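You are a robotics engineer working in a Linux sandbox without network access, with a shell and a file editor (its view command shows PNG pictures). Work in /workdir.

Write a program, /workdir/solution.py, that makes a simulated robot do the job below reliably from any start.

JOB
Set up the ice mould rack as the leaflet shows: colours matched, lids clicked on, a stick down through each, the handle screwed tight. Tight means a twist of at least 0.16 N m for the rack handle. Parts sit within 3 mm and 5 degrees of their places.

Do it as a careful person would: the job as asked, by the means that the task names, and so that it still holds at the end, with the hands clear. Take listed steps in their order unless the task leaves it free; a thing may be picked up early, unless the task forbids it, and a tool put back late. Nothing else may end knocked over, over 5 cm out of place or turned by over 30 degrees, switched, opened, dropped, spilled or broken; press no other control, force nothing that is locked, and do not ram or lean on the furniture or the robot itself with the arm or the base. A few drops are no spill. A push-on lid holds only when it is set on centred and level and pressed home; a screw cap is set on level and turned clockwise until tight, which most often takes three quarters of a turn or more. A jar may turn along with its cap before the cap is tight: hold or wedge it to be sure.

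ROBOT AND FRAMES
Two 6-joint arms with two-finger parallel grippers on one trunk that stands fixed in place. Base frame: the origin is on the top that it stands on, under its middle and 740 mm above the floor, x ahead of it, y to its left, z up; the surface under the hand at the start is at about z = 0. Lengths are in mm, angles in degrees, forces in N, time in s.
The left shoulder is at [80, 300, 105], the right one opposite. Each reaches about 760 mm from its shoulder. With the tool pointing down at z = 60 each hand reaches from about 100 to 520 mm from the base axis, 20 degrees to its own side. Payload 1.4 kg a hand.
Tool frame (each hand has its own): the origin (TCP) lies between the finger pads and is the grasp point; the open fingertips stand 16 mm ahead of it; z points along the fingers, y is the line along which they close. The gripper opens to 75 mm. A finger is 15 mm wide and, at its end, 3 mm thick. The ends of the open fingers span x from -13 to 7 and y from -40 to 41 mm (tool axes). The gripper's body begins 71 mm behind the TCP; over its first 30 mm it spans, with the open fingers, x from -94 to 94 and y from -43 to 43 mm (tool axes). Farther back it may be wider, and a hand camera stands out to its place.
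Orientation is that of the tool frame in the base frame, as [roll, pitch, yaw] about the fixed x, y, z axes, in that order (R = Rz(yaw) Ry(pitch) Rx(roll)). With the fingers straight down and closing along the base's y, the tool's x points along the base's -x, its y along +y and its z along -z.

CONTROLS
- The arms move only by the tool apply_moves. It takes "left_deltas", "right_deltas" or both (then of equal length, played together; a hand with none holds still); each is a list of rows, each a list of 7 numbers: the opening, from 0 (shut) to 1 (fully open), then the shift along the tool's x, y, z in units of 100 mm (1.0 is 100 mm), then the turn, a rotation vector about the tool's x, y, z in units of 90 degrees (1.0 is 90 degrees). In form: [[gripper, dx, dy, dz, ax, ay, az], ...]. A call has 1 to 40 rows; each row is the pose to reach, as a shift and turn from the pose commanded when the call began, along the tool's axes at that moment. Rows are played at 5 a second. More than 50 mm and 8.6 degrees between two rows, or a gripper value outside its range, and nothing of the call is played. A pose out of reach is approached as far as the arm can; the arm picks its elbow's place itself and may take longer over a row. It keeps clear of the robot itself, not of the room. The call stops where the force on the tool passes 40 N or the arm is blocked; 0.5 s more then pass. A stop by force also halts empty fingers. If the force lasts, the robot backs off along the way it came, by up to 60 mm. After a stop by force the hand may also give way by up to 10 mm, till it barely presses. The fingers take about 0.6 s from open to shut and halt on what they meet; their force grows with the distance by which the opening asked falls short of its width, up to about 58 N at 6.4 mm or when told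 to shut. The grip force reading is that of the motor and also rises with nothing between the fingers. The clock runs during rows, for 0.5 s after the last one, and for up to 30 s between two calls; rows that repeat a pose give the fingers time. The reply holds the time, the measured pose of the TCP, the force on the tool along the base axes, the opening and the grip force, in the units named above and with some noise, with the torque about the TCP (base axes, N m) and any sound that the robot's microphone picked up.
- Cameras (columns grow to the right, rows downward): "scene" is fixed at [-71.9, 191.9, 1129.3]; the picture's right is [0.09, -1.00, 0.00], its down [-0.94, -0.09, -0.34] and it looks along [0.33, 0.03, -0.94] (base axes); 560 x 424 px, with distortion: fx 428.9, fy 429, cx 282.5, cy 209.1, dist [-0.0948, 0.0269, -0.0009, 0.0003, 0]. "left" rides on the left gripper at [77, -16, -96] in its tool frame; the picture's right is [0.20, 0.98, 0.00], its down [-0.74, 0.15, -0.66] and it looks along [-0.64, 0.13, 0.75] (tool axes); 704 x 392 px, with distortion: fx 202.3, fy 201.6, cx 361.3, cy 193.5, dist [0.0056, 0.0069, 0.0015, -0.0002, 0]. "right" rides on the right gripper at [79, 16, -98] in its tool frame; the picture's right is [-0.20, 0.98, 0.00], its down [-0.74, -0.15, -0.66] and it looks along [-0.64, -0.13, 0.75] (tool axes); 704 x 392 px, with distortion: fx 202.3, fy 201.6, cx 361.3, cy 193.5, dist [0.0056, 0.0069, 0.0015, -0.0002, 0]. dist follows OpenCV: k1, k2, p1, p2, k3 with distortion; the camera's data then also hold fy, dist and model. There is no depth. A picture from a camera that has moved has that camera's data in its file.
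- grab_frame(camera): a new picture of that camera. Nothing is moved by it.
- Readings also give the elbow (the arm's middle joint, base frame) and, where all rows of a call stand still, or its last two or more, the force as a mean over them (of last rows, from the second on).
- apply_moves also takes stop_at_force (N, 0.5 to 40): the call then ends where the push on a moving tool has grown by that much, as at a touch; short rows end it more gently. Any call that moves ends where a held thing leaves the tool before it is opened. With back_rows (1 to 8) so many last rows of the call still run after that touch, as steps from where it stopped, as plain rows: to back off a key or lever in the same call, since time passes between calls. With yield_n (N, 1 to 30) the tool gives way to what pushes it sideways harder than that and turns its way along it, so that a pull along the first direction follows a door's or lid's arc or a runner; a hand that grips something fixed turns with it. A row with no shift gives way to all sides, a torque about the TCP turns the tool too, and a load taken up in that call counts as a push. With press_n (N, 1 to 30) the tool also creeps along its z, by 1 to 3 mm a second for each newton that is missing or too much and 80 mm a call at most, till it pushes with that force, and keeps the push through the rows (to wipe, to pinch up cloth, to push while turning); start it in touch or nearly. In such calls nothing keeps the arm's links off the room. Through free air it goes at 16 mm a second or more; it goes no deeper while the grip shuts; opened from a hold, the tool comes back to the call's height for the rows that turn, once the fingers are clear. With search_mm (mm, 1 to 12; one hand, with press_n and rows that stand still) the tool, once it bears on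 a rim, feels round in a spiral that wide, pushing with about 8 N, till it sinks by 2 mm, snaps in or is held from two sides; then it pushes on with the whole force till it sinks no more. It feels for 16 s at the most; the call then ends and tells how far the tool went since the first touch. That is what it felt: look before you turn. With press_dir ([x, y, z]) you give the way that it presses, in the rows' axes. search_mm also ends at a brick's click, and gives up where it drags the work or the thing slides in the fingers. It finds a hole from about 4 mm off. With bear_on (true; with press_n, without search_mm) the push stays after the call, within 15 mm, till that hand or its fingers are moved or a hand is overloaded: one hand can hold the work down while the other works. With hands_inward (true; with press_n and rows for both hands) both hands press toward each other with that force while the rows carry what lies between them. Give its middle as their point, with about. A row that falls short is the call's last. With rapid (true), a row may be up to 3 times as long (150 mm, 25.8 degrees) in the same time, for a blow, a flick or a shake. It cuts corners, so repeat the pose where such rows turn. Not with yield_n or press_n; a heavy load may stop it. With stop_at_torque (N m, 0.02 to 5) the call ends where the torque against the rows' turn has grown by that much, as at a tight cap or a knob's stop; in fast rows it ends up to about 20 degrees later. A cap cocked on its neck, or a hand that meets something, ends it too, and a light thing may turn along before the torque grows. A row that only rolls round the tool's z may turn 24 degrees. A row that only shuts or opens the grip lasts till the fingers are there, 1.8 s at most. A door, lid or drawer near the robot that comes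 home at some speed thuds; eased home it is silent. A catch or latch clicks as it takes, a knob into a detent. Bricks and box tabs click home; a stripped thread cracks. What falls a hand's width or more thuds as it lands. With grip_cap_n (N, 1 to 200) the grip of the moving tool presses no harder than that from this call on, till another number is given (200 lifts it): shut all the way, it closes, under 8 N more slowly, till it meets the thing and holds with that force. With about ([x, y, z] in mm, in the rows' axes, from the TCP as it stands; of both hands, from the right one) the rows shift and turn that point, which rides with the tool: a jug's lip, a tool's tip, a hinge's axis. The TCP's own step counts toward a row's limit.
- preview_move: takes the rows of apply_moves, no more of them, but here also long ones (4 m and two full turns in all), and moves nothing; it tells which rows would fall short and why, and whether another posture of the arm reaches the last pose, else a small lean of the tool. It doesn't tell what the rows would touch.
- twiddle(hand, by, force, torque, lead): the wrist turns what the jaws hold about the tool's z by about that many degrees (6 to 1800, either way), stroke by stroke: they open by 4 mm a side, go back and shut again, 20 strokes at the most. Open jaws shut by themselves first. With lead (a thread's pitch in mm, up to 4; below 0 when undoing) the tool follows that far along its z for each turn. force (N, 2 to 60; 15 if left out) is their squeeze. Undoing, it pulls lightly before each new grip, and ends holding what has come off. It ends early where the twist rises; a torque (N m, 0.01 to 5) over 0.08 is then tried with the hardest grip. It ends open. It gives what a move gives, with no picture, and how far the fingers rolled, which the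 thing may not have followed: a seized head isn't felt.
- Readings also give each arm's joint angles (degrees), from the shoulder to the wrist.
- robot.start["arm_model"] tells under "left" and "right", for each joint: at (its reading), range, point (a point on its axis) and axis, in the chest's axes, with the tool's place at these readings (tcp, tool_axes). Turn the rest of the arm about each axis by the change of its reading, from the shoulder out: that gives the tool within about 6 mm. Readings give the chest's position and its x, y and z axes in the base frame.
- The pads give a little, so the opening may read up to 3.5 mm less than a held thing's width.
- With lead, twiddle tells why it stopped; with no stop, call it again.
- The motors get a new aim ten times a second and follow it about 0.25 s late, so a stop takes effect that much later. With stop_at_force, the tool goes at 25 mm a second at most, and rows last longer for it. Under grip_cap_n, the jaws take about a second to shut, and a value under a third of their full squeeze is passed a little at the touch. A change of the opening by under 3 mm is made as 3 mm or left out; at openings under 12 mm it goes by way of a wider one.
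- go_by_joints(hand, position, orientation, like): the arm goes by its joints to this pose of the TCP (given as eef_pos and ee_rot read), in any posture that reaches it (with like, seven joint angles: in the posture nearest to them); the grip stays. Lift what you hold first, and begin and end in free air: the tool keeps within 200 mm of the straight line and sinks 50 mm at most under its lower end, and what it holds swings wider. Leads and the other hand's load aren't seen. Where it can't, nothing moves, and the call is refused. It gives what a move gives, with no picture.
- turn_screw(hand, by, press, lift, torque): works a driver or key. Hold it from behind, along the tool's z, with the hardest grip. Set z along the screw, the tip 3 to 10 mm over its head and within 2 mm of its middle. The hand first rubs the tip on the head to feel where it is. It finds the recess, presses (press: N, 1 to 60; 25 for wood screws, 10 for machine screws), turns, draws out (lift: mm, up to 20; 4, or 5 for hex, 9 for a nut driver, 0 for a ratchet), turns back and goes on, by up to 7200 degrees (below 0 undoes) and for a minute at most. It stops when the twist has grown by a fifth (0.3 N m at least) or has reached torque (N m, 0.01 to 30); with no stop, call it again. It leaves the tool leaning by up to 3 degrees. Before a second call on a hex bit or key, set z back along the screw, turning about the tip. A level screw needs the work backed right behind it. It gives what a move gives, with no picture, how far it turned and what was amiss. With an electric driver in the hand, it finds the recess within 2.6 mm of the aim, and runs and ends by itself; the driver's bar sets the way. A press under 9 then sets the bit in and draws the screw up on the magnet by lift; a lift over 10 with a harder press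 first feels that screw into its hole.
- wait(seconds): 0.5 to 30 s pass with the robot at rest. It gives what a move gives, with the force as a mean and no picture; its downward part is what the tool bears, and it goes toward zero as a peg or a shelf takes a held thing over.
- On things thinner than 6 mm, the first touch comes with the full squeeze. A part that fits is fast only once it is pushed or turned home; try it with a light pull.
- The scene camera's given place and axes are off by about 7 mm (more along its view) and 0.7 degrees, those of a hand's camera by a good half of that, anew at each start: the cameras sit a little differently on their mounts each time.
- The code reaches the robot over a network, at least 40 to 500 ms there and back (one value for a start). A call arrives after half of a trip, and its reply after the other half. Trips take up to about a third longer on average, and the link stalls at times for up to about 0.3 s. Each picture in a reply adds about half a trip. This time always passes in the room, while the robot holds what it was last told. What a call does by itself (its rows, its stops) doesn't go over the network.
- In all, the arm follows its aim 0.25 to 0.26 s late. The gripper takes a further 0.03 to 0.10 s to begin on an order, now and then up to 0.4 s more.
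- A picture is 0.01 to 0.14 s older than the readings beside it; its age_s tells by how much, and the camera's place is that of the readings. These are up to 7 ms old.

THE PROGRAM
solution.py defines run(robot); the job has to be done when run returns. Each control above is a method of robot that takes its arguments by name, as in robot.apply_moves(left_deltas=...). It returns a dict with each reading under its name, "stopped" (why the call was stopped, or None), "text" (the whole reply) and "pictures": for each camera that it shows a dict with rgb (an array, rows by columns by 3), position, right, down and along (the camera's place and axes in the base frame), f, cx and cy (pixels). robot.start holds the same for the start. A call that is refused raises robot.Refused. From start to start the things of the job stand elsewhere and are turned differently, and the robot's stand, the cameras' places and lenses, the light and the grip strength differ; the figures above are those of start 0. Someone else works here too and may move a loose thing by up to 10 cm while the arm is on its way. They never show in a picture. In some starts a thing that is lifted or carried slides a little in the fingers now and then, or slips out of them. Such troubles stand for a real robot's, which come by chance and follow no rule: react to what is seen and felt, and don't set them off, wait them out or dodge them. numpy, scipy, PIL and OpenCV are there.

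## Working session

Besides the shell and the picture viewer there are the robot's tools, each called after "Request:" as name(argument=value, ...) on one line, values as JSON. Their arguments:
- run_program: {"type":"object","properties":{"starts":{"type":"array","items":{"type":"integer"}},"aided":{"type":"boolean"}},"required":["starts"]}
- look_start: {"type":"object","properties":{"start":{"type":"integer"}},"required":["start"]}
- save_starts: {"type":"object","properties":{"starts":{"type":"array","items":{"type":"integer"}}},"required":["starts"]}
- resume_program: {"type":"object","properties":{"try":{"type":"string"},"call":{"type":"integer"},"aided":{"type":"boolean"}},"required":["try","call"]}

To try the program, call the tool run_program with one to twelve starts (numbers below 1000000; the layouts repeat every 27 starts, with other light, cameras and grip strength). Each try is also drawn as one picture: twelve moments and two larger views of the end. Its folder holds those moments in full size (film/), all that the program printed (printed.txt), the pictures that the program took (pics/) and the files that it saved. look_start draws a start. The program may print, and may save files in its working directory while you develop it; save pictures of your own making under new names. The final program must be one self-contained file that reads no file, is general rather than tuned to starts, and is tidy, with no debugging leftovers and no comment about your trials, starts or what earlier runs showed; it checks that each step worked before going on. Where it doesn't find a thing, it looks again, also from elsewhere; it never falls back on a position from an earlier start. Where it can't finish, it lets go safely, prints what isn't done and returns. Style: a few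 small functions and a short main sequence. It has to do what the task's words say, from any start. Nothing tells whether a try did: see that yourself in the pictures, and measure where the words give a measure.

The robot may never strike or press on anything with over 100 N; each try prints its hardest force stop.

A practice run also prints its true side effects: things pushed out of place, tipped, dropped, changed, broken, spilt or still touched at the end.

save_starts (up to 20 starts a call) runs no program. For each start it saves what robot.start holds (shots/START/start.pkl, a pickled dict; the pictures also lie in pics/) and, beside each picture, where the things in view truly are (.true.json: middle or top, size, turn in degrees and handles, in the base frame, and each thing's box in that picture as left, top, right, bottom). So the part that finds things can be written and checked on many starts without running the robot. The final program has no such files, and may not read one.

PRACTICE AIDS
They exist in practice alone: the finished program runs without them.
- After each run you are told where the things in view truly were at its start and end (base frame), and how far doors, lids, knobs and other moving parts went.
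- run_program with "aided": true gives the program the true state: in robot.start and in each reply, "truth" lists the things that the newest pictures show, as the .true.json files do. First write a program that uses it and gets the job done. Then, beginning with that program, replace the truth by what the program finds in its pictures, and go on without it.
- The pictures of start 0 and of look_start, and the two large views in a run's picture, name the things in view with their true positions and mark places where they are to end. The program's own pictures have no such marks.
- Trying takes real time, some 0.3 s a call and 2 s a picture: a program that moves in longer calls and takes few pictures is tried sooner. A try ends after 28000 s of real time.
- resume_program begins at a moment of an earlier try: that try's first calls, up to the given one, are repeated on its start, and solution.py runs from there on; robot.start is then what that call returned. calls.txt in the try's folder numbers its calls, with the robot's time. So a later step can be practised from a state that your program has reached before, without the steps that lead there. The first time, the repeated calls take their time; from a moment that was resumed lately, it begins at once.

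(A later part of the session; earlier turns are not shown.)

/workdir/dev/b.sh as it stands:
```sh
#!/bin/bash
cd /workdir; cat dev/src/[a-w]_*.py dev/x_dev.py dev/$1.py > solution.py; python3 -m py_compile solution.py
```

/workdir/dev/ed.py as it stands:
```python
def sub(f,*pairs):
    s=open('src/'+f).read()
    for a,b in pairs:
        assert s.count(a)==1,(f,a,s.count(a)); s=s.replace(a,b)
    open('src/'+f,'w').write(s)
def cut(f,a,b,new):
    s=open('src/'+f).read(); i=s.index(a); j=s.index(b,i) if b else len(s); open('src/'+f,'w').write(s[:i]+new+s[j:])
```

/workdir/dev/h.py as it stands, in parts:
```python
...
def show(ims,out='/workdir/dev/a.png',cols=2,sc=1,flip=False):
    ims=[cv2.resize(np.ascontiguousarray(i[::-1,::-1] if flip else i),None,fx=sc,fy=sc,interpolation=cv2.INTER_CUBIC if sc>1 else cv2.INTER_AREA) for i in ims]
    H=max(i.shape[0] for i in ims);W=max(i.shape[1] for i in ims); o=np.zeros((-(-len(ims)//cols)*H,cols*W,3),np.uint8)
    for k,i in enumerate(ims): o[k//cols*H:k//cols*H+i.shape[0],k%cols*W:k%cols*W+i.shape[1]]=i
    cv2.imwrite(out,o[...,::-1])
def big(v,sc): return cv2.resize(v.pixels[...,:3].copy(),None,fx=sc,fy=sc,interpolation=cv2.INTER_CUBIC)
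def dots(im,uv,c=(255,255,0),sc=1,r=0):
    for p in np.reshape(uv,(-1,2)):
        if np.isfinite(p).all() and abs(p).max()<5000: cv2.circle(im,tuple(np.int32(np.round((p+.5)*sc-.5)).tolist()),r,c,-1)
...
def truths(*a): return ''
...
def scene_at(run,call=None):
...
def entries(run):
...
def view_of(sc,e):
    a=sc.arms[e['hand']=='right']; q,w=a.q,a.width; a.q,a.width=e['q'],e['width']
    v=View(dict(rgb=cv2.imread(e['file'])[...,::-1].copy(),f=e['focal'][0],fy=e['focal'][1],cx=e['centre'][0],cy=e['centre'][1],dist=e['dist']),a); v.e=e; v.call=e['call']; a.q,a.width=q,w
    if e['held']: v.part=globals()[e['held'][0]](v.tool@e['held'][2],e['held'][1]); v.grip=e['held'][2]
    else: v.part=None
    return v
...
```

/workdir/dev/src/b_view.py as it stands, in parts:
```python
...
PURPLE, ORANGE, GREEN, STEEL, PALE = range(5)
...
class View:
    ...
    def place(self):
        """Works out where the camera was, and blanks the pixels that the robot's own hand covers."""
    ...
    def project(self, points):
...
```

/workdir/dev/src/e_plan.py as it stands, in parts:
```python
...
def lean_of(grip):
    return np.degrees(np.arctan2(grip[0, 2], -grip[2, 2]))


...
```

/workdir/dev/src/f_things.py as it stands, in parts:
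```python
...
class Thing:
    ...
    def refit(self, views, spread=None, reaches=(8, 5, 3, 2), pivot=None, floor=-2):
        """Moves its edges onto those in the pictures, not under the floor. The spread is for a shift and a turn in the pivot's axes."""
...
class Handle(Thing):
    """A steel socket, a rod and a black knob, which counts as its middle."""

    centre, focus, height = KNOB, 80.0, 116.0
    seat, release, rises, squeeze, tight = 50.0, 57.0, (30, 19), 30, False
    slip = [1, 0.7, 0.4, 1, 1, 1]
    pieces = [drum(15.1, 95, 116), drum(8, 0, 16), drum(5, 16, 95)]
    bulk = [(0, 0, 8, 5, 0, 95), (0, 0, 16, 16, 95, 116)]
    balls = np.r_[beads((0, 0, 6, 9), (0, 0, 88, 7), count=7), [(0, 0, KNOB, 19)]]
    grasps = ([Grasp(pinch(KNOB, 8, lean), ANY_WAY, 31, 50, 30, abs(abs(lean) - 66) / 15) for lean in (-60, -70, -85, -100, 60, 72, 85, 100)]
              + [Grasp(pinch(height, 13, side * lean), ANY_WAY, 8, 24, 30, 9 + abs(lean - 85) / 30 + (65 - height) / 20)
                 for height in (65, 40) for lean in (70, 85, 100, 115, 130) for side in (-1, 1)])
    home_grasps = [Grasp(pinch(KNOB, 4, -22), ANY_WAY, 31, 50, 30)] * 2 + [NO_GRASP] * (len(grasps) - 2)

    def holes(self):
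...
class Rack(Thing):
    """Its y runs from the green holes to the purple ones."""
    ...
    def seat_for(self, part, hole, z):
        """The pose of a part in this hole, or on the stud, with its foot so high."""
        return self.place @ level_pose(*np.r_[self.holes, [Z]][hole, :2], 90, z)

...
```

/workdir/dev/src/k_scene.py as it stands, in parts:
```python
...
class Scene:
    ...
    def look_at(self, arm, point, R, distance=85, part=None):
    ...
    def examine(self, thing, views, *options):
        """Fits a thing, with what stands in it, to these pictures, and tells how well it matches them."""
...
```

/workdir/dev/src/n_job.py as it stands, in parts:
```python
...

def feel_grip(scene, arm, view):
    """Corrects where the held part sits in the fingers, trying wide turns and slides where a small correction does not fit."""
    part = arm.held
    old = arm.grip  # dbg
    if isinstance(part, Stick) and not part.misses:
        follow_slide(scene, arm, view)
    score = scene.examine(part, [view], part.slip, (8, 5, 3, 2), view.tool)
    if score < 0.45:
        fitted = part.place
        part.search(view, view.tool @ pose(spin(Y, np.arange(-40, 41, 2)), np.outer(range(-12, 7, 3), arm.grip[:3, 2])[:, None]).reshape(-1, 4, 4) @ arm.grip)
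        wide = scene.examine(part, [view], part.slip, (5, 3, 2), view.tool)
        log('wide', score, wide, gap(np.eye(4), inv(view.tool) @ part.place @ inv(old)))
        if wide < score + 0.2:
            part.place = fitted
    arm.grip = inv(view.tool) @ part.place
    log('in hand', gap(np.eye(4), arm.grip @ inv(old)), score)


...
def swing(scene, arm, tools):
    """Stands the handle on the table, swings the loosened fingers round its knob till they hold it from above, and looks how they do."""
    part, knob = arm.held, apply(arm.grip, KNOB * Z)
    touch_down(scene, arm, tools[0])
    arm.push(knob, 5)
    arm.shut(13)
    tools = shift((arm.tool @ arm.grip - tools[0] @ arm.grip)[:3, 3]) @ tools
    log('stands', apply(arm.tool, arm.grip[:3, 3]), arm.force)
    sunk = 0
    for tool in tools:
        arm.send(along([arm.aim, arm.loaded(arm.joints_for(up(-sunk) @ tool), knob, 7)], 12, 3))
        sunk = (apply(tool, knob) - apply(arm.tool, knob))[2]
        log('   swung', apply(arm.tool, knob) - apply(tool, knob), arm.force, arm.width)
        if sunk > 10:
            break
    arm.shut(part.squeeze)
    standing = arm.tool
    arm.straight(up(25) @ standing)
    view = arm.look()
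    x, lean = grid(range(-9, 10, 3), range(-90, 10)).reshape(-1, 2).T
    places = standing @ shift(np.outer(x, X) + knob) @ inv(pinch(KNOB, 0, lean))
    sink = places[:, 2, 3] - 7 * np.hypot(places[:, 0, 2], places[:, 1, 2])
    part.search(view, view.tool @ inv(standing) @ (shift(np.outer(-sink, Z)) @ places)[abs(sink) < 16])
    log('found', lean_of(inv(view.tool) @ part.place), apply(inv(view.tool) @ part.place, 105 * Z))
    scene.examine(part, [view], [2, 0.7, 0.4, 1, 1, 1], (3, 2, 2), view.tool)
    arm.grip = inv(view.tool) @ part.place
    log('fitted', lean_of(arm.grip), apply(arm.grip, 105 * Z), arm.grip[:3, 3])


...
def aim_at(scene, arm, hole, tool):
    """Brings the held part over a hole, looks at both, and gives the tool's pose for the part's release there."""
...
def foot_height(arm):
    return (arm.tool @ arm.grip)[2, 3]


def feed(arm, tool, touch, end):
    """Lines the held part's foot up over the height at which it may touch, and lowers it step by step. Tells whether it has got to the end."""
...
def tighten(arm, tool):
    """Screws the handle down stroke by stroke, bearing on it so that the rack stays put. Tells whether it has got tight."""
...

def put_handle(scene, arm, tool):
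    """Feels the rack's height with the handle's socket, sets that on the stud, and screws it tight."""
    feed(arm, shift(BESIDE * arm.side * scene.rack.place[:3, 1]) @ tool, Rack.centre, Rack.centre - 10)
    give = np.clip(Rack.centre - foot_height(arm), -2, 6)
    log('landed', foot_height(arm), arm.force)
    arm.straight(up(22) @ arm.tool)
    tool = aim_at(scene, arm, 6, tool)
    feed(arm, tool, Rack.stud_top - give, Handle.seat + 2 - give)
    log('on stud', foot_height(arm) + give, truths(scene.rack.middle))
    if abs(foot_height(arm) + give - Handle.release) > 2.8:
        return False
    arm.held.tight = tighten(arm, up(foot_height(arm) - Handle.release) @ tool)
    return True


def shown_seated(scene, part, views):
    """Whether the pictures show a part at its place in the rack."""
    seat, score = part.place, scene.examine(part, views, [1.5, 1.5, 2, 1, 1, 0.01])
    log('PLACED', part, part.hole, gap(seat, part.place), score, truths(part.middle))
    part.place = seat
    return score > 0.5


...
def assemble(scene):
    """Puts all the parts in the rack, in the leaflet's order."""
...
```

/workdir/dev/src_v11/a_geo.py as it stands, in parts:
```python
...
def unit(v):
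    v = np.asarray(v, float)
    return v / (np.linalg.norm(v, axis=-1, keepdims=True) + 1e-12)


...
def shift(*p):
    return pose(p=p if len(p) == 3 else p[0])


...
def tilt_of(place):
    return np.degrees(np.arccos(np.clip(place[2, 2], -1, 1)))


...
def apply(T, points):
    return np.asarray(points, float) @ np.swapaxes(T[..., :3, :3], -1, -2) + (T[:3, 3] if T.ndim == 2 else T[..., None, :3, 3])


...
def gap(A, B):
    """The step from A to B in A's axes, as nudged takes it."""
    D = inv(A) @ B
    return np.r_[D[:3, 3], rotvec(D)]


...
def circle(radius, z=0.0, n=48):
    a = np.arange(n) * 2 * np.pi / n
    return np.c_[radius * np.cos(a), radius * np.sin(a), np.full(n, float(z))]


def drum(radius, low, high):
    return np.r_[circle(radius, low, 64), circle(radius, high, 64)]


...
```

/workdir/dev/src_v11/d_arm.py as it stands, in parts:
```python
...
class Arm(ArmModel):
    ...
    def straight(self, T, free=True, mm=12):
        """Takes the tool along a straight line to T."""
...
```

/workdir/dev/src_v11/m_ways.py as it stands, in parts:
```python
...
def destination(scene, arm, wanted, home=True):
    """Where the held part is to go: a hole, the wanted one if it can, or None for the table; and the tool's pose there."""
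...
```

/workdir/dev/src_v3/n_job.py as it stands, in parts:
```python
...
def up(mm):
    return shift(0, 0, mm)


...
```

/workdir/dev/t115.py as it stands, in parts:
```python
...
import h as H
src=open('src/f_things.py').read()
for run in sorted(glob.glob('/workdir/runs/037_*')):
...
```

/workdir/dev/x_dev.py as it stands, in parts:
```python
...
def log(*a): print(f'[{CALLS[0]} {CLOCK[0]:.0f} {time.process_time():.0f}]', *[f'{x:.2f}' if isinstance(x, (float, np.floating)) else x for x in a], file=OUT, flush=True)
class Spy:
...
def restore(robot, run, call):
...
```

```bash
cd /workdir/dev; cat > /tmp/e.py <<'E'
from ed import *
cut('n_job.py','def put_handle','def shown_seated','''def put_handle(scene, arm, tool):
    """Sets the handle's socket on the stud, and screws it tight."""
    feed(arm, tool, Rack.stud_top - 1, Handle.seat - 1)
    log('on stud', foot_height(arm), truths(scene.rack.middle))
    if abs(foot_height(arm) - Handle.release) > 3.5:
        return False
    arm.held.tight = tighten(arm, up(foot_height(arm) - Handle.release) @ tool)
    return True


''')
sub('n_job.py',('[2, 0.7, 0.4, 1, 1, 1], (3, 2, 2), view.tool)','part.slip, (5, 3, 2, 2), view.tool)'),
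 ('def feel_grip(scene, arm, view):','def feel_grip(scene, arm, view, share=1.0):'),
 ('score = scene.examine(part, [view], part.slip, (8, 5, 3, 2), view.tool)','score = scene.examine(part, [view], np.multiply(part.slip, share), (8, 5, 3, 2), view.tool)'),
 ('''    feel_grip(scene, arm, view)
    if np.linalg.norm(gap(grip''','''    feel_grip(scene, arm, view, 0.4 if isinstance(part, Handle) else 1)
    if np.linalg.norm(gap(grip'''))
sub('f_things.py',('50.0, 57.0, (30, 19), 30, False','50.0, 53.0, (30, 23), 30, False'),('slip = [1, 0.7, 0.4, 1, 1, 1]','slip = [3, 0.7, 3, 1, 2, 1]'),('drum(15.1, 95, 116)','drum(15, 95, 116)'))
E
PYTHONPATH=. python3 /tmp/e.py
cat > e26.py <<'E'
def put_handle(scene, arm, tool):
    part = arm.held
    for dx, dy in [(0,0),(2,0),(-2,0),(0,2),(0,-2),(4,0),(-4,0),(2,2),(2,-2),(-2,2),(-2,-2),(0,4),(0,-4),(1,0),(-1,0),(3,0),(-3,0)]:
        T = shift(np.array([dx, dy]) @ unit(tool[:3, :2].T * (1, 1, 0))) @ tool
        feed(arm, T, Rack.stud_top - 1, Handle.seat - 1)
        off = (apply(arm.tool, arm.grip[:3, 3]) - (tool @ arm.grip)[:3, 3]) @ unit(tool[:3, :2].T * (1, 1, 0)).T
        log('MAP', dx, dy, foot_height(arm), off, arm.force, lean_of(arm.grip), tilt_of(arm.tool @ arm.grip))
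        arm.straight(up(part.release + part.rises[1] - foot_height(arm)) @ arm.tool)
        tool = destination(scene, arm, 6)[1]
        view = scene.look_at(arm, scene.rack.seat_for(part, 6, 48)[:3, 3], tool[:3, :3], 140)
        feel_grip(scene, arm, view)
        tool = aim_at(scene, arm, 6, destination(scene, arm, 6)[1])
    raise SystemExit
def run(robot):
    robot = Spy(robot)
    scene = restore(robot, RUN, CALL)
    try: assemble(scene)
    except SystemExit: pass
E
echo "RUN, CALL = '037_start155', 630" >> e26.py; ./b.sh e26; ls ../runs/037_start155/cp63*
```

```text
../runs/037_start155/cp630.pkl
```

Request:
resume_program(try="037_start155", call=630)

```text
start 155: the program ran to its end; ended at 1281 s after 224 calls; force stops 0; side effects: ice handle is still touched; picture: runs/039_start155/film.png
truly, at the start (base frame, mm): ice mould rack middle [275.0, 250.0, 31.0], turned -92.0 degrees; purple ice mould middle [323.0, 515.0, 43.0], turned -90.0 degrees; lolly stick middle [395.0, 75.0, 65.0], turned -90.0 degrees; purple ice mould middle [441.0, 367.0, 35.0], turned -43.0 degrees; lolly stick middle [395.0, 39.0, 65.0], turned -90.0 degrees; orange ice mould middle [247.0, 623.0, 43.0], turned -74.0 degrees; lolly stick middle [395.0, 3.0, 65.0], turned -90.0 degrees; orange ice mould middle [276.0, 434.0, 43.0], turned -64.0 degrees; lolly stick middle [395.0, -33.0, 65.0], turned -90.0 degrees; green ice mould middle [46.0, 528.0, 35.0], turned 149.0 degrees; lolly stick middle [395.0, -69.0, 65.0], turned -90.0 degrees; green ice mould middle [156.0, 472.0, 35.0], turned -81.0 degrees; lolly stick middle [395.0, -105.0, 65.0], turned -90.0 degrees; purple mould lid middle [263.0, 78.0, 21.0], turned 19.0 degrees;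 purple mould lid middle [323.0, -15.0, 21.0], turned -90.0 degrees; orange mould lid middle [185.0, -101.0, 18.0], turned -99.0 degrees
truly, at the end (base frame, mm): ice mould rack middle [272.0, 251.0, 31.0], turned -91.0 degrees; purple ice mould middle [320.0, 326.0, 41.0], turned -163.0 degrees; lolly stick middle [320.0, 326.0, 66.0], turned 90.0 degrees; purple ice mould middle [228.0, 328.0, 41.0], turned -123.0 degrees; lolly stick middle [226.0, 251.0, 66.0], turned -91.0 degrees; orange ice mould middle [227.0, 251.0, 41.0], turned -160.0 degrees; lolly stick middle [320.0, 250.0, 66.0], turned -92.0 degrees; orange ice mould middle [319.0, 250.0, 41.0], turned -121.0 degrees; lolly stick middle [227.0, 328.0, 66.0], turned -91.0 degrees; green ice mould middle [227.0, 176.0, 41.0], turned 17.0 degrees; lolly stick middle [318.0, 174.0, 66.0], turned -90.0 degrees; green ice mould middle [318.0, 173.0, 41.0], turned -172.0 degrees; lolly stick middle [228.0, 176.0, 66.0], turned -94.0 degrees; purple mould lid middle [228.0, 328.0, 81.0], turned 89.0 degrees; purple mould lid middle [320.0, 326.0, 81.0], turned 90.0 degrees; orange mould lid middle [227.0, 251.0, 81.0], turned -91.0 degrees
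```

```bash
cd /workdir/dev; grep -E "MAP|fitted|TROUBLE|in hand|rack near" ../runs/039_start155/out.txt | cut -c1-130 | head -70
```

```text
[656 1027 2] fitted -24.45 [ 2.2 -0.1  3.7] [45.7 -0.5 99.3]
[658 1034 2] in hand [ 0.5 -0.  -0.9  0.  -0.2  0. ] 0.89
[660 1037 3] rack near [ 0.4 -0.2  0.   0.   0.  -0.1] 0.88
[660 1037 3] in hand [-0.  -0.1  0.  -0.  -0.  -0. ] 0.86
[666 1044 3] MAP 0 0 60.61 [-1.  -0.4] [-1.4 -1.   6.8] -24.19 1.01
[669 1048 3] in hand [-0.   0.2  0.   0.   0.2 -0. ] 0.89
[671 1051 3] rack near [ 0.2  0.5  0.  -0.  -0.   0.2] 0.87
[671 1051 3] in hand [-0.  -0.1  0.1  0.  -0.  -0. ] 0.84
[678 1059 3] MAP 2 0 60.23 [1.6 0.1] [-0.5 -1.   6. ] -24.35 0.97
[681 1063 3] in hand [ 0.1  0.2 -0.2  0.1  0.1 -0. ] 0.86
[683 1066 4] rack near [-0.1 -0.4  0.   0.   0.  -0.1] 0.88
[683 1066 4] in hand [-0.  -0.1  0.1 -0.   0.   0. ] 0.84
[692 1077 4] MAP -2 0 53.62 [-3.3  0.3] [ 1.1 -0.7  4.8] -24.45 0.82
[695 1080 4] in hand [ 0.4  0.2  0.3  0.3 -2.5 -0.1] 0.88
[697 1083 4] rack near [-0.9 -0.4 -0.   0.   0.  -0. ] 0.88
[697 1083 4] in hand [-0.  -0.1 -0.1 -0.  -0.   0. ] 0.86
[703 1091 4] MAP 0 2 60.01 [0.9 2.1] [-0.9 -0.4  8.4] -21.96 0.49
[706 1094 4] in hand [ 0.2  0.1 -0.3  0.1  0.1 -0. ] 0.95
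[708 1097 4] rack near [-0.1  0.8  0.  -0.   0.   0.2] 0.87
[708 1097 4] in hand [-0.1 -0.1 -0.  -0.1  0.1  0. ] 0.87
[715 1105 4] MAP 0 -2 60.43 [-0.6 -1.8] [-0.4 -0.8  6.6] -22.14 0.80
[718 1109 5] in hand [ 0.1  0.1 -0.1  0.  -0.  -0. ] 0.89
[720 1112 5] rack near [-0.3 -0.3  0.   0.   0.  -0.2] 0.87
[720 1112 5] in hand [-0.2 -0.1  0.2 -0.1  0.1  0. ] 0.88
[726 1119 5] MAP 4 0 60.21 [3.9 0.3] [ 0.4 -0.8  6.3] -22.24 0.73
[729 1122 5] in hand [ 0.1  0.1 -0.2  0.   0.  -0. ] 0.89
[731 1125 5] rack near [ 0.2  0.   0.   0.   0.  -0. ] 0.87
[731 1125 5] in hand [-0.2 -0.1  0.3 -0.1  0.1  0. ] 0.86
[739 1135 5] MAP -4 0 53.58 [-3.2  0.8] [-0.4 -0.1  4.4] -22.35 0.59
[742 1138 5] in hand [ 0.4  0.2 -0.5  0.8 -2.3 -0.3] 0.87
[744 1141 6] rack near [-0.2  0.3  0.  -0.   0.   0.2] 0.86
[744 1141 6] in hand [-0.1 -0.1  0.3  0.2 -0.  -0.1] 0.87
[751 1150 6] MAP 2 2 59.87 [2.3 2.7] [-0.6  0.4  6.4] -20.05 0.61
[754 1153 6] in hand [ 0.4  0.1 -0.9  0.1 -0.1 -0.1] 0.87
[756 1156 6] rack near [ 0.1 -0.5  0.  -0.   0.  -0. ] 0.85
[756 1156 6] in hand [-0.3 -0.   0.7 -0.1  0.1  0. ] 0.85
[762 1163 6] MAP 2 -2 60.15 [ 1.4 -2.1] [ 0.3 -1.4  5.6] -20.00 0.99
[765 1167 6] in hand [ 0.3  0.  -0.7  0.1  0.1 -0. ] 0.90
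[767 1169 6] rack near [-0.2  0.4  0.   0.   0.  -0.1] 0.87
[767 1169 6] in hand [-0.4 -0.   0.8  0.   0.1 -0. ] 0.83
[773 1176 6] MAP -2 2 53.24 [-2.8  0. ] [ 0.8 -0.3  5.1] -20.19 0.36
[776 1180 7] in hand [ 0.7  0.2 -0.9 -0.1 -2.9  0. ] 0.82
[778 1183 7] rack near [-1.1  0.7  0.  -0.   0.   0.6] 0.85
[778 1183 7] in hand [-0.3 -0.1  0.8 -0.   0.  -0. ] 0.82
[783 1188 7] MAP -2 -2 59.94 [-1.7 -1.8] [ 0.2 -0.2  6.3] -17.29 0.93
[786 1192 7] in hand [ 0.8 -0.2 -1.6 -0.4 -0.1  0.1] 0.83
[788 1196 7] rack near [-0.4 -0.1  0.  -0.   0.   0.1] 0.86
[788 1196 7] in hand [-0.4 -0.1  1.1 -0.   0.1  0. ] 0.83
[794 1203 7] MAP 0 4 60.07 [0.4 3.7] [0.5 0.5 8.9] -17.26 0.30
[797 1207 7] in hand [ 0.4  0.  -1.3 -0.1 -0.1  0. ] 0.80
[799 1210 7] rack near [ 0.2  0.1  0.   0.   0.  -0.1] 0.86
[799 1210 8] in hand [-0.4 -0.   1.2 -0.   0.1 -0. ] 0.85
[805 1217 8] MAP 0 -4 60.32 [ 0.8 -3.8] [ 0.4 -0.1  6.4] -17.22 0.84
[808 1221 8] in hand [ 0.6 -0.1 -1.9  0.2 -0.1 -0.1] 0.87
[810 1224 8] rack near [-0.1 -0.3  0.   0.   0.   0. ] 0.86
[810 1224 8] in hand [-0.5  0.   1.5 -0.   0.1  0. ] 0.84
[816 1231 8] MAP 1 0 60.38 [1.6 0.1] [-0.9  0.8  7.7] -17.22 0.51
[819 1235 8] in hand [ 1.3 -0.  -3.2  0.2 -0.4 -0.1] 0.76
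[821 1238 8] rack near [ 0.   0.1  0.   0.   0.  -0.1] 0.86
[821 1238 8] in hand [-0.9  0.   2.6 -0.   0.2  0. ] 0.87
[827 1245 8] MAP -1 0 54.02 [-2.4  1.2] [ 0.9 -0.6  4.6] -17.05 0.78
[830 1250 8] in hand [ 0.   0.1 -0.2  0.2 -1.8 -0.1] 0.83
[832 1253 9] rack near [ 0.2 -0.   0.  -0.   0.   0.1] 0.84
[832 1253 9] in hand [-0.2  0.1  0.7 -0.  -0.1  0. ] 0.89
[837 1259 9] MAP 3 0 60.35 [3.2 0.2] [-0.2 -0.1  9.1] -15.07 0.42
[840 1262 9] in hand [-0.2  0.1  0.4  0.1  0.2 -0. ] 0.85
[842 1265 9] rack near [-0.2  0.3  0.  -0.   0.   0. ] 0.85
[842 1265 9] in hand [-0.2  0.   0.2 -0.1 -0.1  0. ] 0.88
[849 1273 9] MAP -3 0 53.36 [-3.4  0. ] [1.2 1.8 5.3] -15.19 0.79
[852 1278 9] in hand [-0.1 -0.1  0.7  0.1 -1.3 -0. ] 0.90
```

```bash
cd /workdir/dev; cat h.py | head -80; cat t104.py; ls ../runs/039_start155/pics | head -8; ls ../runs/039_start155/
```

```text
"""offline harness"""
import pickle,sys,glob,json,time,os
for f in sorted(glob.glob('/workdir/dev/src/[a-w]_*.py')): exec(compile(open(f).read(),f,'exec'))
np.set_printoptions(precision=2,suppress=True,linewidth=200)
def read_pose(o,h):
    r,p,y=o[h+'_ee_rot']; return pose(spin(Z,y)@spin(Y,p)@spin(X,r),o[h+'_eef_pos'])
def load(run):
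    d=pickle.load(open(f'/workdir/runs/{run}/log.pkl','rb')); st=d['start']; arms={}
    for h in ('left','right'):
        a=ArmModel([60,300 if h=='left' else -300,105],read_pose(st,h),inv(read_pose(st,h))@camera_pose(st['pictures'][h])); a.hand=h; a.casts=[]; a.wood=np.ones(1); arms[h]=a
    views=[]
    for e in d['log']:
        a=arms[e['cam']]; a.q=inverse(a.base,e['T']); a.width=e['grip']; v=View(e['pic'],a); v.tag=e['tag']; v.e=e; views.append(v)
    return st,arms,views
def show(ims,out='/workdir/dev/a.png',cols=2,sc=1,flip=False):
    ims=[cv2.resize(np.ascontiguousarray(i[::-1,::-1] if flip else i),None,fx=sc,fy=sc,interpolation=cv2.INTER_CUBIC if sc>1 else cv2.INTER_AREA) for i in ims]
    H=max(i.shape[0] for i in ims);W=max(i.shape[1] for i in ims); o=np.zeros((-(-len(ims)//cols)*H,cols*W,3),np.uint8)
    for k,i in enumerate(ims): o[k//cols*H:k//cols*H+i.shape[0],k%cols*W:k%cols*W+i.shape[1]]=i
    cv2.imwrite(out,o[...,::-1])
def big(v,sc): return cv2.resize(v.pixels[...,:3].copy(),None,fx=sc,fy=sc,interpolation=cv2.INTER_CUBIC)
def dots(im,uv,c=(255,255,0),sc=1,r=0):
    for p in np.reshape(uv,(-1,2)):
        if np.isfinite(p).all() and abs(p).max()<5000: cv2.circle(im,tuple(np.int32(np.round((p+.5)*sc-.5)).tolist()),r,c,-1)
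RUNS7=[f'007_start{s}' for s in (1,2,3,6,8,11,14,15,16,17,21,24)]
def truth(s):
    out={}
    for f in glob.glob(f'/workdir/shots/{s}/pics/*.true.json'):
        for t in json.load(open(f))['things']: out[(t['name'],tuple(t['centre']))]=t
    return list(out.values())
def loaded(run):
    st,arms,V=load(run); E,rack=pickle.load(open(f'/workdir/runs/{run}/cal.pkl','rb'))
    for h,a in arms.items(): a.errors=E[h]
    for v in V: v.place()
    return st,arms,V,rack
def state(run):
    d=pickle.load(open(f'/workdir/runs/{run}/state.pkl','rb')); arms={}
    for h in ('left','right'):
        a=Arm.__new__(Arm); a.held=None; a.__dict__.update(d['arms'][h]); arms[h]=a
    files=[f for f in sorted(glob.glob(f'/workdir/runs/{run}/pics/*.png'),key=lambda f:int(os.path.basename(f).split('_')[0])) if 'scene' not in f and not os.path.basename(f).startswith('000')]
    files=files[len(files)-len(d['views']):]; V=[]
    for e,f in zip(d['views'],files):
        a=arms[e['hand']]; assert e['hand'] in f; q,w=a.q,a.width; a.q,a.width=e['q'],e['width']
        v=View(dict(rgb=cv2.imread(f)[...,::-1].copy(),f=e['focal'][0],fy=e['focal'][1],cx=e['centre'][0],cy=e['centre'][1],dist=e['dist']),a); v.e=e; v.call=e['call']; V.append(v); a.q,a.width=q,w
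    return d,arms,V
def log(*a): pass
def truths(*a): return ''
import copy as _copy
def scene_at(run,call=None):
    cps=sorted(int(os.path.basename(f)[2:-4]) for f in glob.glob(f'/workdir/runs/{run}/cp*.pkl')); c=cps[-1] if call is None else max([cps[0]]+[k for k in cps if k<=call])
    class Loader(pickle.Unpickler):
        def persistent_load(s,k): return None if k=='robot' else globals()[k]
    sc=Loader(open(f'/workdir/runs/{run}/cp{c}.pkl','rb')).load(); tb=sc.table
    tb.points=tb.CORNER+tb.CELL*grid(*map(range,(*tb.SIZE,tb.LEVELS))); tb.forget(Obstacles(MAST))
    [sc.__dict__.setdefault(k, 0) for k in ('sweeps', 'drawn', 'daring')]
    for t in sc.things: t.__dict__.setdefault('looks', 0); t.__dict__.setdefault('misses', 0)
    for a in sc.arms: a.__dict__.setdefault('squeeze', 20); a.__dict__.setdefault('slipped', False); a.__dict__.setdefault('casts', [])
    if run in RECAL:
        for a in sc.arms: a.errors=RECAL[run][a.hand].copy()
    return sc
RECAL=pickle.load(open('/workdir/dev/recal.pkl','rb'))
def calls_of(run,pat):
    return [int(l[1:].split()[0]) for l in open(f'/workdir/runs/{run}/out.txt') if l.startswith('[') and pat in l]
def before(run,call):
    sc=scene_at(run,call-1); return sc,view_of(sc,[e for e in entries(run) if e['call']<=call][-1])
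def entries(run):
    out=[]
    with open(f'/workdir/runs/{run}/views.pkl','rb') as f:
        while True:
            try: out.append(pickle.load(f))
            except EOFError: break
    files=[f for f in sorted(glob.glob(f'/workdir/runs/{run}/pics/*.png'),key=lambda f:int(os.path.basename(f).split('_')[0])) if 'scene' not in f and not os.path.basename(f).startswith('000')]
    files=files[len(files)-len(out):]
    for e,f in zip(out,files): assert e['hand'] in f; e['file']=f
    return out
def view_of(sc,e):
    a=sc.arms[e['hand']=='right']; q,w=a.q,a.width; a.q,a.width=e['q'],e['width']
    v=View(dict(rgb=cv2.imread(e['file'])[...,::-1].copy(),f=e['focal'][0],fy=e['focal'][1],cx=e['centre'][0],cy=e['centre'][1],dist=e['dist']),a); v.e=e; v.call=e['call']; a.q,a.width=q,w
    if e['held']: v.part=globals()[e['held'][0]](v.tool@e['held'][2],e['held'][1]); v.grip=e['held'][2]
    else: v.part=None
    return v
from h import *
run=sys.argv[1]; ims=[]
for c in map(int,sys.argv[2:]):
    sc,v=before(run,c); th=[sc.rack]+list(sc.seated(Lid).values())+([v.part] if v.part else [])
    for t in th: t.others=Obstacles(sc.solids(t, *[a.held for a in sc.arms]))
    ims.append(overlay(v,th,2,(v.tool[:3,3]+v.tool[:3,2]*60,300,260),False))
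show(ims)
685_left.json
685_left.png
687_left.json
687_left.png
695_left.json
695_left.png
711_left.json
711_left.png
calls.txt
cp630.pkl
film
film.png
out.txt
pics
printed.txt
solution.py
views.pkl
```

```bash
cd /workdir/dev; cat src/b_view.py src/c_room.py
```

```text
# ---------------------------------------------------------------- pictures

PURPLE, ORANGE, GREEN, STEEL, PALE = range(5)
COLOURS = ("purple ", "orange ", "green ", "", "")


def balanced(rgb, casts):
    """A picture with its grain smoothed and the camera's colour cast taken out, which is told by the greys in its pictures so far."""
    rgb = cv2.GaussianBlur(np.float32(rgb), (0, 0), 0.65)
    some = rgb[::3, ::3].reshape(-1, 3)
    greys = some[(some.min(1) > 0.68 * some.max(1)) & (some.max(1) < 245) & (some.max(1) > 40)]
    casts.append(np.median(greys / greys.mean(1, keepdims=True), 0) if len(greys) > 200 else np.ones(3))
    cast = np.median(casts, 0)
    return np.uint8(np.clip(rgb / (1 + (cast - 1) * ramp(rgb.max(-1, keepdims=True), 250, 210)) + 0.5, 0, 255))


def brightness(rgb):
    return rgb.mean(-1)


def chroma(rgb):
    return np.ptp(rgb, axis=-1)


def greyness(rgb):
    return ramp(chroma(rgb) / (rgb.max(-1) + 15), 0.32, 0.15)


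def warmth(rgb):
    return (rgb[..., 0] - rgb[..., 2]) / np.interp(rgb[..., 1], [0, 30, 70, 130, 255], [25, 45, 70, 90, 90])


def yellowness(rgb):
    """About 0.5 for the table's wood, and 0.7 for that of the boards and sticks."""
    return (rgb[..., 1] - rgb[..., 2]) / np.maximum(rgb[..., 0] - rgb[..., 2], 1)


def hue(rgb, colour):
    """How near the hue is to purple, orange or green, from 0 to 1, however pale it is."""
    r, g, b = np.moveaxis(rgb, -1, 0)
    floor = 3 + 0.04 * g
    if colour == PURPLE:
        return ramp(b - g, floor, 2.5 * floor) * ramp(r - g, -0.1 * floor, floor) * ramp((b - g) / (abs(r - g) + 4), 0.45, 0.7)
    if colour == ORANGE:
        return ramp(r - b, 2 * floor, 4 * floor) * ramp(r - g, -floor, 0) * ramp(g - b, 0, floor)
    return ramp(g - b, floor, 3 * floor) * ramp(g - r, 0.1 * floor, floor)


def camera_pose(picture):
    u, _, v = np.linalg.svd(np.c_[picture["right"], picture["down"], picture["along"]])
    return pose(u @ v, picture["position"])


class View:
    """A hand camera's picture, with the joint angles and the opening that were read for it."""

    TABLE = grid(range(20, 500, 8), range(-300, 500, 8), [0])

    def __init__(self, picture, arm):
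        self.arm, self.q, self.width = arm, arm.q.copy(), arm.width
        self.focal, self.centre = np.array([picture["f"], picture["fy"]]), np.array([picture["cx"], picture["cy"]])
        self.dist = np.array(picture["dist"], float)
        self.pixels = cv2.cvtColor(balanced(picture["rgb"], arm.casts), cv2.COLOR_RGB2RGBA)
        self.place()
        table = warmth(self.at(self.TABLE))
        arm.wood = np.r_[arm.wood, table[table > 0.45]][-20000:]
        self.wood = np.median(arm.wood)

    def place(self):
        """Works out where the camera was, and blanks the pixels that the robot's own hand covers."""
        self.tool = self.arm.tool_at(self.q)
        self.camera = self.tool @ self.arm.mount()
        self.eye = self.camera[:3, 3]
        mask = np.full(self.pixels.shape[:2], 255, np.uint8)
        for corners in hand_pieces(self.width):
            uv = self.project(apply(self.tool, corners))
            cv2.fillConvexPoly(mask, cv2.convexHull(np.int32(uv[np.isfinite(uv[:, 0])])), 0)
        self.pixels[..., 3] = cv2.erode(mask, np.ones((5, 5)))

    def project(self, points):
        p = (np.asarray(points, float) - self.eye) @ self.camera[:3, :3]
        depth = np.where(p[..., 2] > 0.3 * np.linalg.norm(p, axis=-1), p[..., 2], np.nan)
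        x, y, (k1, k2, p1, p2, k3) = p[..., 0] / depth, p[..., 1] / depth, self.dist
        r = x * x + y * y
        grow = 1 + r * (k1 + r * (k2 + r * k3))
        bent = [x * grow + 2 * p1 * x * y + p2 * (r + 2 * x * x), y * grow + p1 * (r + 2 * y * y) + 2 * p2 * x * y]
        return np.stack(bent, -1) * self.focal + self.centre

    def on_level(self, uv, z):
        """Where the ray through a pixel meets the height z."""
        flat = cv2.undistortPoints(((uv - self.centre) / self.focal).reshape(1, 1, 2), np.eye(3), self.dist)
        ray = self.camera[:3, :3] @ np.r_[flat[0, 0], 1]
        return self.eye + ray * (z - self.eye[2]) / min(ray[2], -1e-3)

    def scale(self, point):
        """Pixels per millimetre at a point."""
        return self.focal[0] / max((point - self.eye) @ self.camera[:3, 2], 20)

    def colours(self, uv=None):
        """The colours at pixel places of any shape, or all of them; NaN outside the picture and on the hand."""
        found = self.pixels
        if uv is not None:
            flat = np.clip(np.nan_to_num(uv, nan=-9), -9, 9999).reshape(-1, 2).astype(np.float32)
            found = cv2.remap(found, np.resize(flat, (len(flat) // 512 + 1, 512, 2)), None, cv2.INTER_LINEAR)
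            found = found.reshape(-1, 4)[:len(flat)].reshape(*uv.shape[:-1], 4)
        return np.where(found[..., 3:] > 250, np.float32(found[..., :3]), np.float32("nan"))

    def at(self, points):
        return self.colours(self.project(points))

    def woodiness(self, rgb):
        yellow = yellowness(rgb)
        return ramp(yellow, 0.3, 0.4) * ramp(yellow, 1.2, 1) * ramp(warmth(rgb) / self.wood, 1.55, 1.3) * ramp(greyness(rgb), 1, 0.45)

    def tint(self, rgb, colour):
        """How well colours fit a part, from 0 to 1; orange has to stand out from the wood of the table."""
        if colour == PURPLE:
            r, g, b = np.moveaxis(rgb, -1, 0)
            return ramp((b - g + 0.2 * (r - g)) / (g + 15), 0.06, 0.2) * ramp((r - g) / (g + 15), 0.03, 0.15)
        if colour == ORANGE:
            return hue(rgb, ORANGE) * ramp(warmth(rgb) / self.wood, 1.25, 1.55)
        if colour == PALE:
            return self.woodiness(rgb) * ramp(yellowness(rgb), 0.55, 0.62)
        return hue(rgb, GREEN) if colour == GREEN else greyness(rgb)


def edge_marks(view, points, uv, normal, reach, feature=None, sign=None, half=None):
    """Looks across an outline, reach pixels to each side, for a step. Gives marks (point, pixel found, normal) and the steps' heights.

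    With a sign, only steps count where the feature falls (1) or rises (-1) along the normal.
    With half, it looks for a strip that is twice so many pixels wide."""
    steps = np.arange(-reach - 1, reach + 1.01, 0.5)

    def falls(uv):
        profile = view.colours(uv[:, None] + normal[:, None] * steps[:, None])
        profile = feature(profile) if feature else profile
        fall = profile[:, :-2] - profile[:, 2:]
        return np.linalg.norm(fall, axis=-1) if sign is None else np.maximum(fall * sign, 0)
    fall = falls(uv) if half is None else np.sqrt(falls(uv - normal * half) * falls(uv + normal * half))
    seen, fall, steps = np.isfinite(fall).all(1), np.nan_to_num(fall), steps[1:-1]
    best = (fall * (1 - 0.4 * (steps / (reach + 1)) ** 2)).argmax(1)
    height = fall[np.arange(len(best)), best]
    weight = np.maximum(fall - 0.4 * height[:, None], 0) * (abs(steps - steps[best, None]) <= 1.5)
    offset = (weight * steps).sum(1) / (weight.sum(1) + 1e-9)
    return np.c_[points, uv + normal * offset[:, None], normal], np.where(seen, height, np.nan)


def stands_out(strip, half):
    """From -1 to 1: whether a line's colours are rather shades of those at its start than those to its sides, which follow them in the strip.

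    What is only twice half pixels wide is blurred with its sides."""
    middle, flank = strip[0], strip[1:].mean(0)
    share = np.linspace(min(0.3 + half / 4, 1), 1, 3)[:, None, None, None]
    shades = np.linspace(0.8, 1.15, 8)[:, None, None] * np.median(middle[:20], 0)
    owned = ((middle - share * shades - (1 - share) * flank) ** 2).sum(-1).min((0, 1))
    plain = 1 / (1 / (((middle - flank) ** 2).sum(-1) + 1) + 1 / 1500)
    return (plain - owned) / (150 + plain + owned)


def outline(view, place, corners, count=48):
    """Points along the outline of a convex shape: in its own axes, as pixels, and the outward normals there."""
    uv = view.project(apply(place, corners))
    if not np.isfinite(uv).all():
        return np.zeros((0, 3)), np.zeros((0, 2)), np.zeros((0, 2))
    hull = cv2.convexHull(uv.astype(np.float32), returnPoints=False)[:, 0]
    ahead = np.roll(hull, -1)
    lengths = np.linalg.norm(uv[ahead] - uv[hull], axis=1)
    at = (np.arange(count) + 0.5) * lengths.sum() / count
    side = np.searchsorted(lengths.cumsum(), at)
    back = ((lengths.cumsum()[side] - at) / lengths[side])[:, None]
    points = corners[hull[side]] * back + corners[ahead[side]] * (1 - back)
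    return points, view.project(apply(place, points)), unit(uv[ahead[side]] - uv[hull[side]])[:, ::-1] * [1, -1]


def line(view, place, points, direction):
    """Like an outline, for points on straight lines that run in this direction."""
    uv = view.project(apply(place, points))
    return points, uv, unit(view.project(apply(place, points + direction)) - uv)[:, ::-1] * [1, -1]


def misses(view, marks, place):
    """How many pixels each mark lies off the thing's outline."""
    return ((view.project(apply(place, marks[:, :3])) - marks[:, 3:5]) * marks[:, 5:7]).sum(1)


def solve(residuals, spread, scale=1.0, start=None, rounds=4):
    """Robust least squares for small corrections whose likely size is known."""
    spread = np.asarray(spread, float)
    x = np.zeros(len(spread)) if start is None else np.array(start, float)
    for _ in range(rounds):
        miss = residuals(x)
        slope = np.nan_to_num([(residuals(x + step) - miss) / 1e-4 for step in 1e-4 * np.diag(spread)]) / scale
        miss, move = np.nan_to_num(miss) / scale, np.zeros(len(x))
        for _ in range(4):
            weighted = slope / (1 + (miss + move @ slope) ** 2)
            move = -np.linalg.solve(weighted @ slope.T + np.eye(len(x)), weighted @ miss + x / spread)
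        x = x + move * spread
    return x


# ---------------------------------------------------------------- what stands in the way

# A solid is a box with rounded upright edges, given in the axes of the thing that it belongs to:
# half its length, half its width, the rounding's radius at its foot and at its top, its foot and its top.
MAST = [(shift(0, 0, 0), solid) for solid in ((0, 0, 52, 52, 0, 60), (0, 0, 30, 30, 60, 260), (0, 0, 55, 55, 260, 900))]
BOARD = 8.0  # the thickness of the boards on the table


def beads(*knots, count):
    """Balls (x, y, z, radius) evenly along each stretch between these."""
    return np.vstack([np.linspace(a, b, count, endpoint=False) for a, b in zip(knots, knots[1:])] + [knots[-1:]])


FINGER = np.vstack([beads((tip, 1.5, 14.5, 1.5), (waist, 4, -7, 4), (root, 14, -55, 13), count=4)
                    for tip, waist, root in ((3.5, 3, -4), (0.5, -6, -18), (-2.5, -15, -32), (-5.5, -24, -46))]
                   + [beads((-62, 15, -64, 15), (-80, 15, -64, 15), count=1)])
BODY = np.vstack([beads((-79, y, -79, 21), (-13, y, -79, 21), count=3) for y in (-32, -11, 11, 32)]
                 + [beads((-44, 0, -110, 36), (-44, 0, -180, 38), count=3), [(-84, 0, -112, 28)]])
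CAMERA = beads((86, 17, -106, 32), (60, 14, -130, 20), (-5, 0, -135, 20), count=2)


# The hand as the robot sees it when it stops it short of the arm's own base and upper arm: three balls on a finger, and the rest.
GUARD = np.array([(1, 2, 5, 27), (-4, 15, -60, 33), (-43, 1, -58, 46),
                  (91, -16, -110, 29), (83, -30, -110, 28), (-27, 2, -79, 61), (-49, -1, -173, 53), (38, -9, -114, 24)], float)


def moved_balls(T, balls):
    centres = apply(T, balls[:, :3])
    return np.concatenate([centres, np.broadcast_to(balls[:, 3:], centres.shape[:-1] + (1,))], -1)


def link_solid(start, end, radius):
    along = unit(end - start)
    across = unit(np.cross(along, (0.3, 0.5, 0.8)))
    return pose(np.c_[across, np.cross(along, across), along], start), (0, 0, radius, radius, -0.7 * radius, np.linalg.norm(end - start) + 0.7 * radius)


class Obstacles:
    """Solids, each with its pose, and the clutter on the table, to measure distances from."""

    FAR = 30.0

    def __init__(self, solids, clutter=None):
        self.places, self.sizes = (np.array(column, float) for column in zip(*solids))
        self.middles = self.places[:, :3, 3] + self.places[:, :3, 2] * self.sizes[:, 4:].mean(1, keepdims=True)
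        halves = np.c_[self.sizes[:, :2] + self.sizes[:, 2:4].max(1, keepdims=True), np.diff(self.sizes[:, 4:]) / 2]
        self.bounds = (abs(self.places[:, :3, :3]) @ halves[..., None])[..., 0]
        self.clutter = clutter

    def distance(self, points, within):
        """How far each point is from the nearest solid, where that is within so far."""
        flat = points.reshape(-1, 3)
        least = np.full(len(flat), float(within))
        near = (self.middles + self.bounds > flat.min(0, initial=9999) - within) & (self.middles - self.bounds < flat.max(0, initial=-9999) + within)
        for n in np.flatnonzero(near.all(1)):
            half_x, half_y, low_radius, top_radius, low, top = self.sizes[n]
            x, y, z = self.places[n, :3, :3].T @ (flat - self.places[n, :3, 3]).T
            x, y, beyond = np.maximum(abs(x) - half_x, 0), np.maximum(abs(y) - half_y, 0), np.maximum(low - z, z - top)
            aside = np.sqrt(x * x + y * y) - low_radius - (top_radius - low_radius) * ramp(z, low, top)
            least = np.minimum(least, np.where((aside > 0) & (beyond > 0), np.sqrt(aside ** 2 + beyond ** 2), np.maximum(aside, beyond)))
        return least.reshape(points.shape[:-1])

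    def apart(self, balls):
        """For each row of balls, the least distance to a solid or the clutter, up to FAR."""
        least = self.distance(balls[..., :3], self.FAR + 45)
        if self.clutter is not None:
            least = np.minimum(least, self.clutter.distance(balls[..., :3]))
        return np.minimum(least - balls[..., 3], self.FAR).min(-1)

    def clearance(self, balls):
        """The same with the table, on which the hand's thick parts also keep clear of a board."""
        heights, radii = balls[..., 2], balls[..., 3]
        return np.minimum(self.apart(balls), (heights - np.minimum(2 * radii - 3, BOARD) - radii).min(-1))

    def hide(self, points, eye):
        """Which of the points a solid hides from the eye, or nearly."""
        depths = np.r_[5:60:4, 60:170:7]
        rays = points[:, None] + unit(eye - points)[:, None] * depths[:, None]
        return (self.distance(rays, 4) < np.minimum(depths / 5, 3)).any(1)
```

```bash
cd /workdir/dev; sed -n 80,120p h.py; cat > t122.py <<'E'
from h import *
run='039_start155'; E=entries(run); sc=scene_at(run)
ims=[]
for c in (660,697,788):
    i=[k for k,e in enumerate(E) if e['call']==c][0]; v=view_of(sc,E[i]); g=E[i]['held'][2]
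    sc.arms[0].held=None; sc.examine(sc.rack,[v]); sc.examine(sc.rack,[v],[3,3,.01,.01,.01,.7],(4,3,2))
    h=Handle(v.tool@g,STEEL); h.refit([v],[1,.3,1,.4,.8,.4],(3,2),v.tool)
    S=8; im=big(v,S); im0=im.copy()
    for z in (46,62): dots(im,v.project(apply(sc.rack.place,circle(4,z,24))),(255,0,0),S,1)
    for r,z in ((8,0),(8,16),(5,16)): dots(im,v.project(apply(h.place,circle(r,z,32))),(0,255,0),S,1)
    c0=(v.project(apply(sc.rack.place,55*Z))+v.project(h.place[:3,3]))/2*S; x,y=c0.astype(int)
    ims+= [im0[y-200:y+200,x-330:x+330],im[y-200:y+200,x-330:x+330]]
show(ims)
E
python3 t122.py
```

```text
    return v
def views_at(run,*calls):
    sc=scene_at(run,calls[0]); return sc,[view_of(sc,e) for e in entries(run) if e['call'] in calls]
def overlay(v,things,sc=3,box=None,marks=True):
    im=big(v,sc)
    for t in things:
        for m,step in t.edges(v,t.place,3):
            if not len(m): continue
            hid=t.hidden(v,apply(t.place,m[:,:3])); dots(im,v.project(apply(t.place,m[~hid,:3])),(0,255,255),sc,1)
            if marks: dots(im,m[(step>9)&~hid,3:5],(255,0,0),sc,1)
    if box is not None:
        c=np.nan_to_num(v.project(box[0]),nan=200); w,h=box[1:]; x=int(np.clip(c[0]-w/2,0,704-w)); y=int(np.clip(c[1]-h/2,0,392-h)); im=im[y*sc:(y+h)*sc,x*sc:(x+w)*sc]
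    return im
```

View /workdir/dev/a.png

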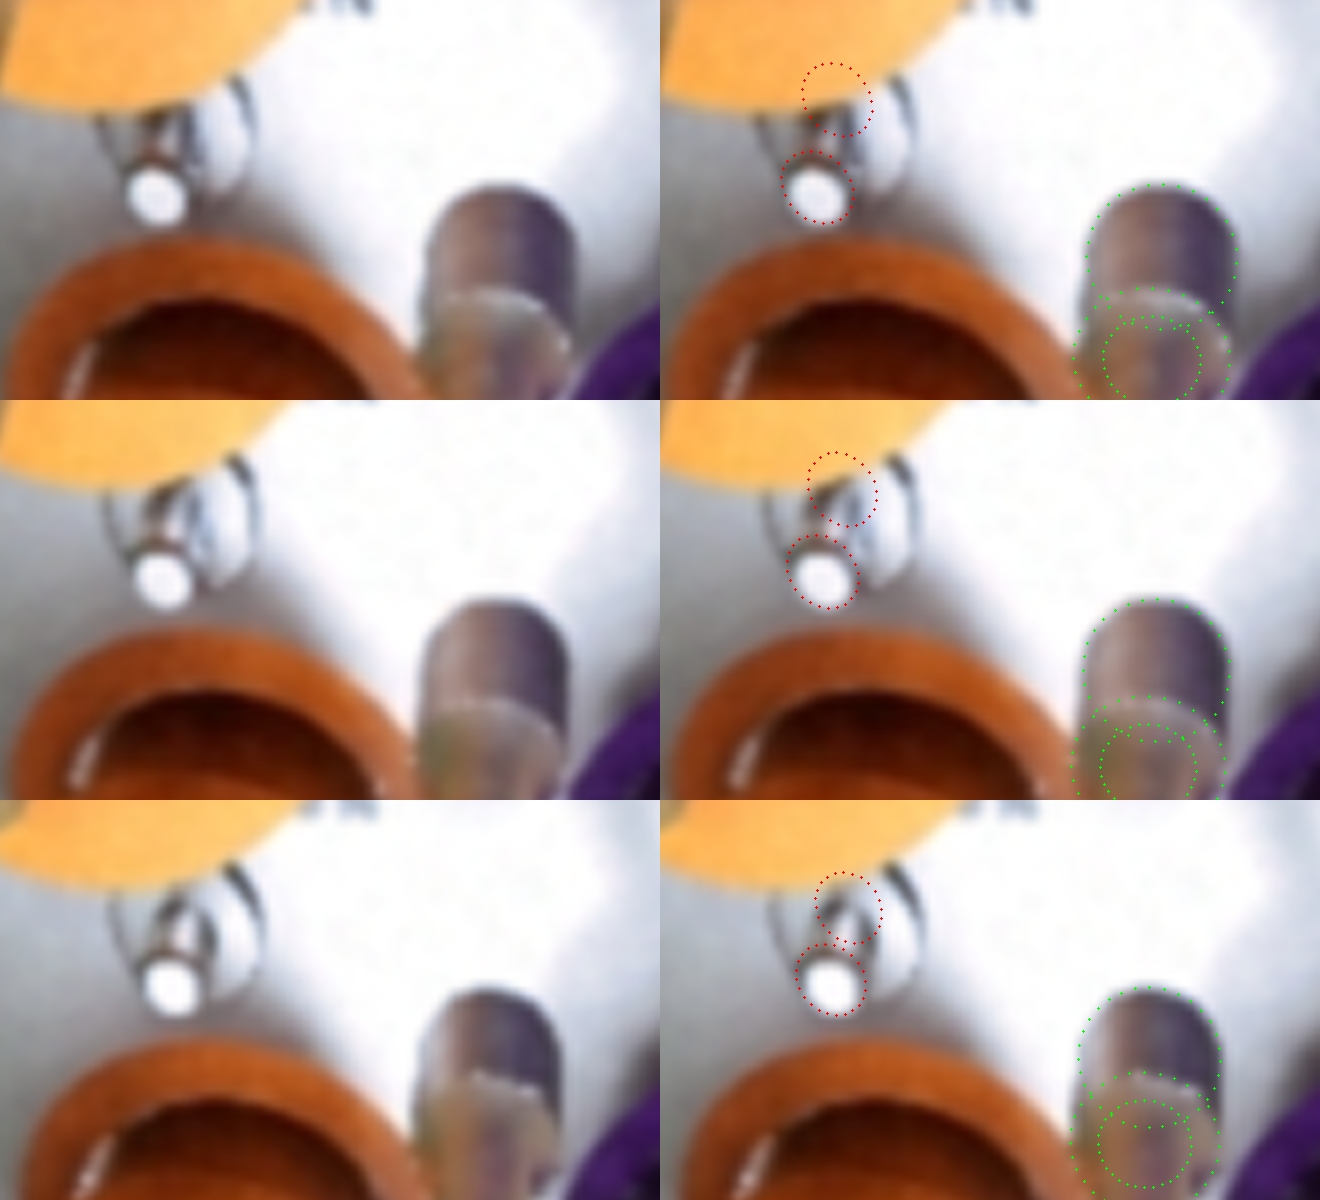

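```bash
cd /workdir/dev; sed -i 's/for dx, dy in \[.*\]:/for dx, dy in [(-9,0),(-8,0),(-7,0),(-6,0),(-5,0),(-4,4),(-4,-3),(-4,3),(-4,-2),(-4,2),(-4,-1)]:/' e26.py; ./b.sh e26
```

```text
(no output)
```

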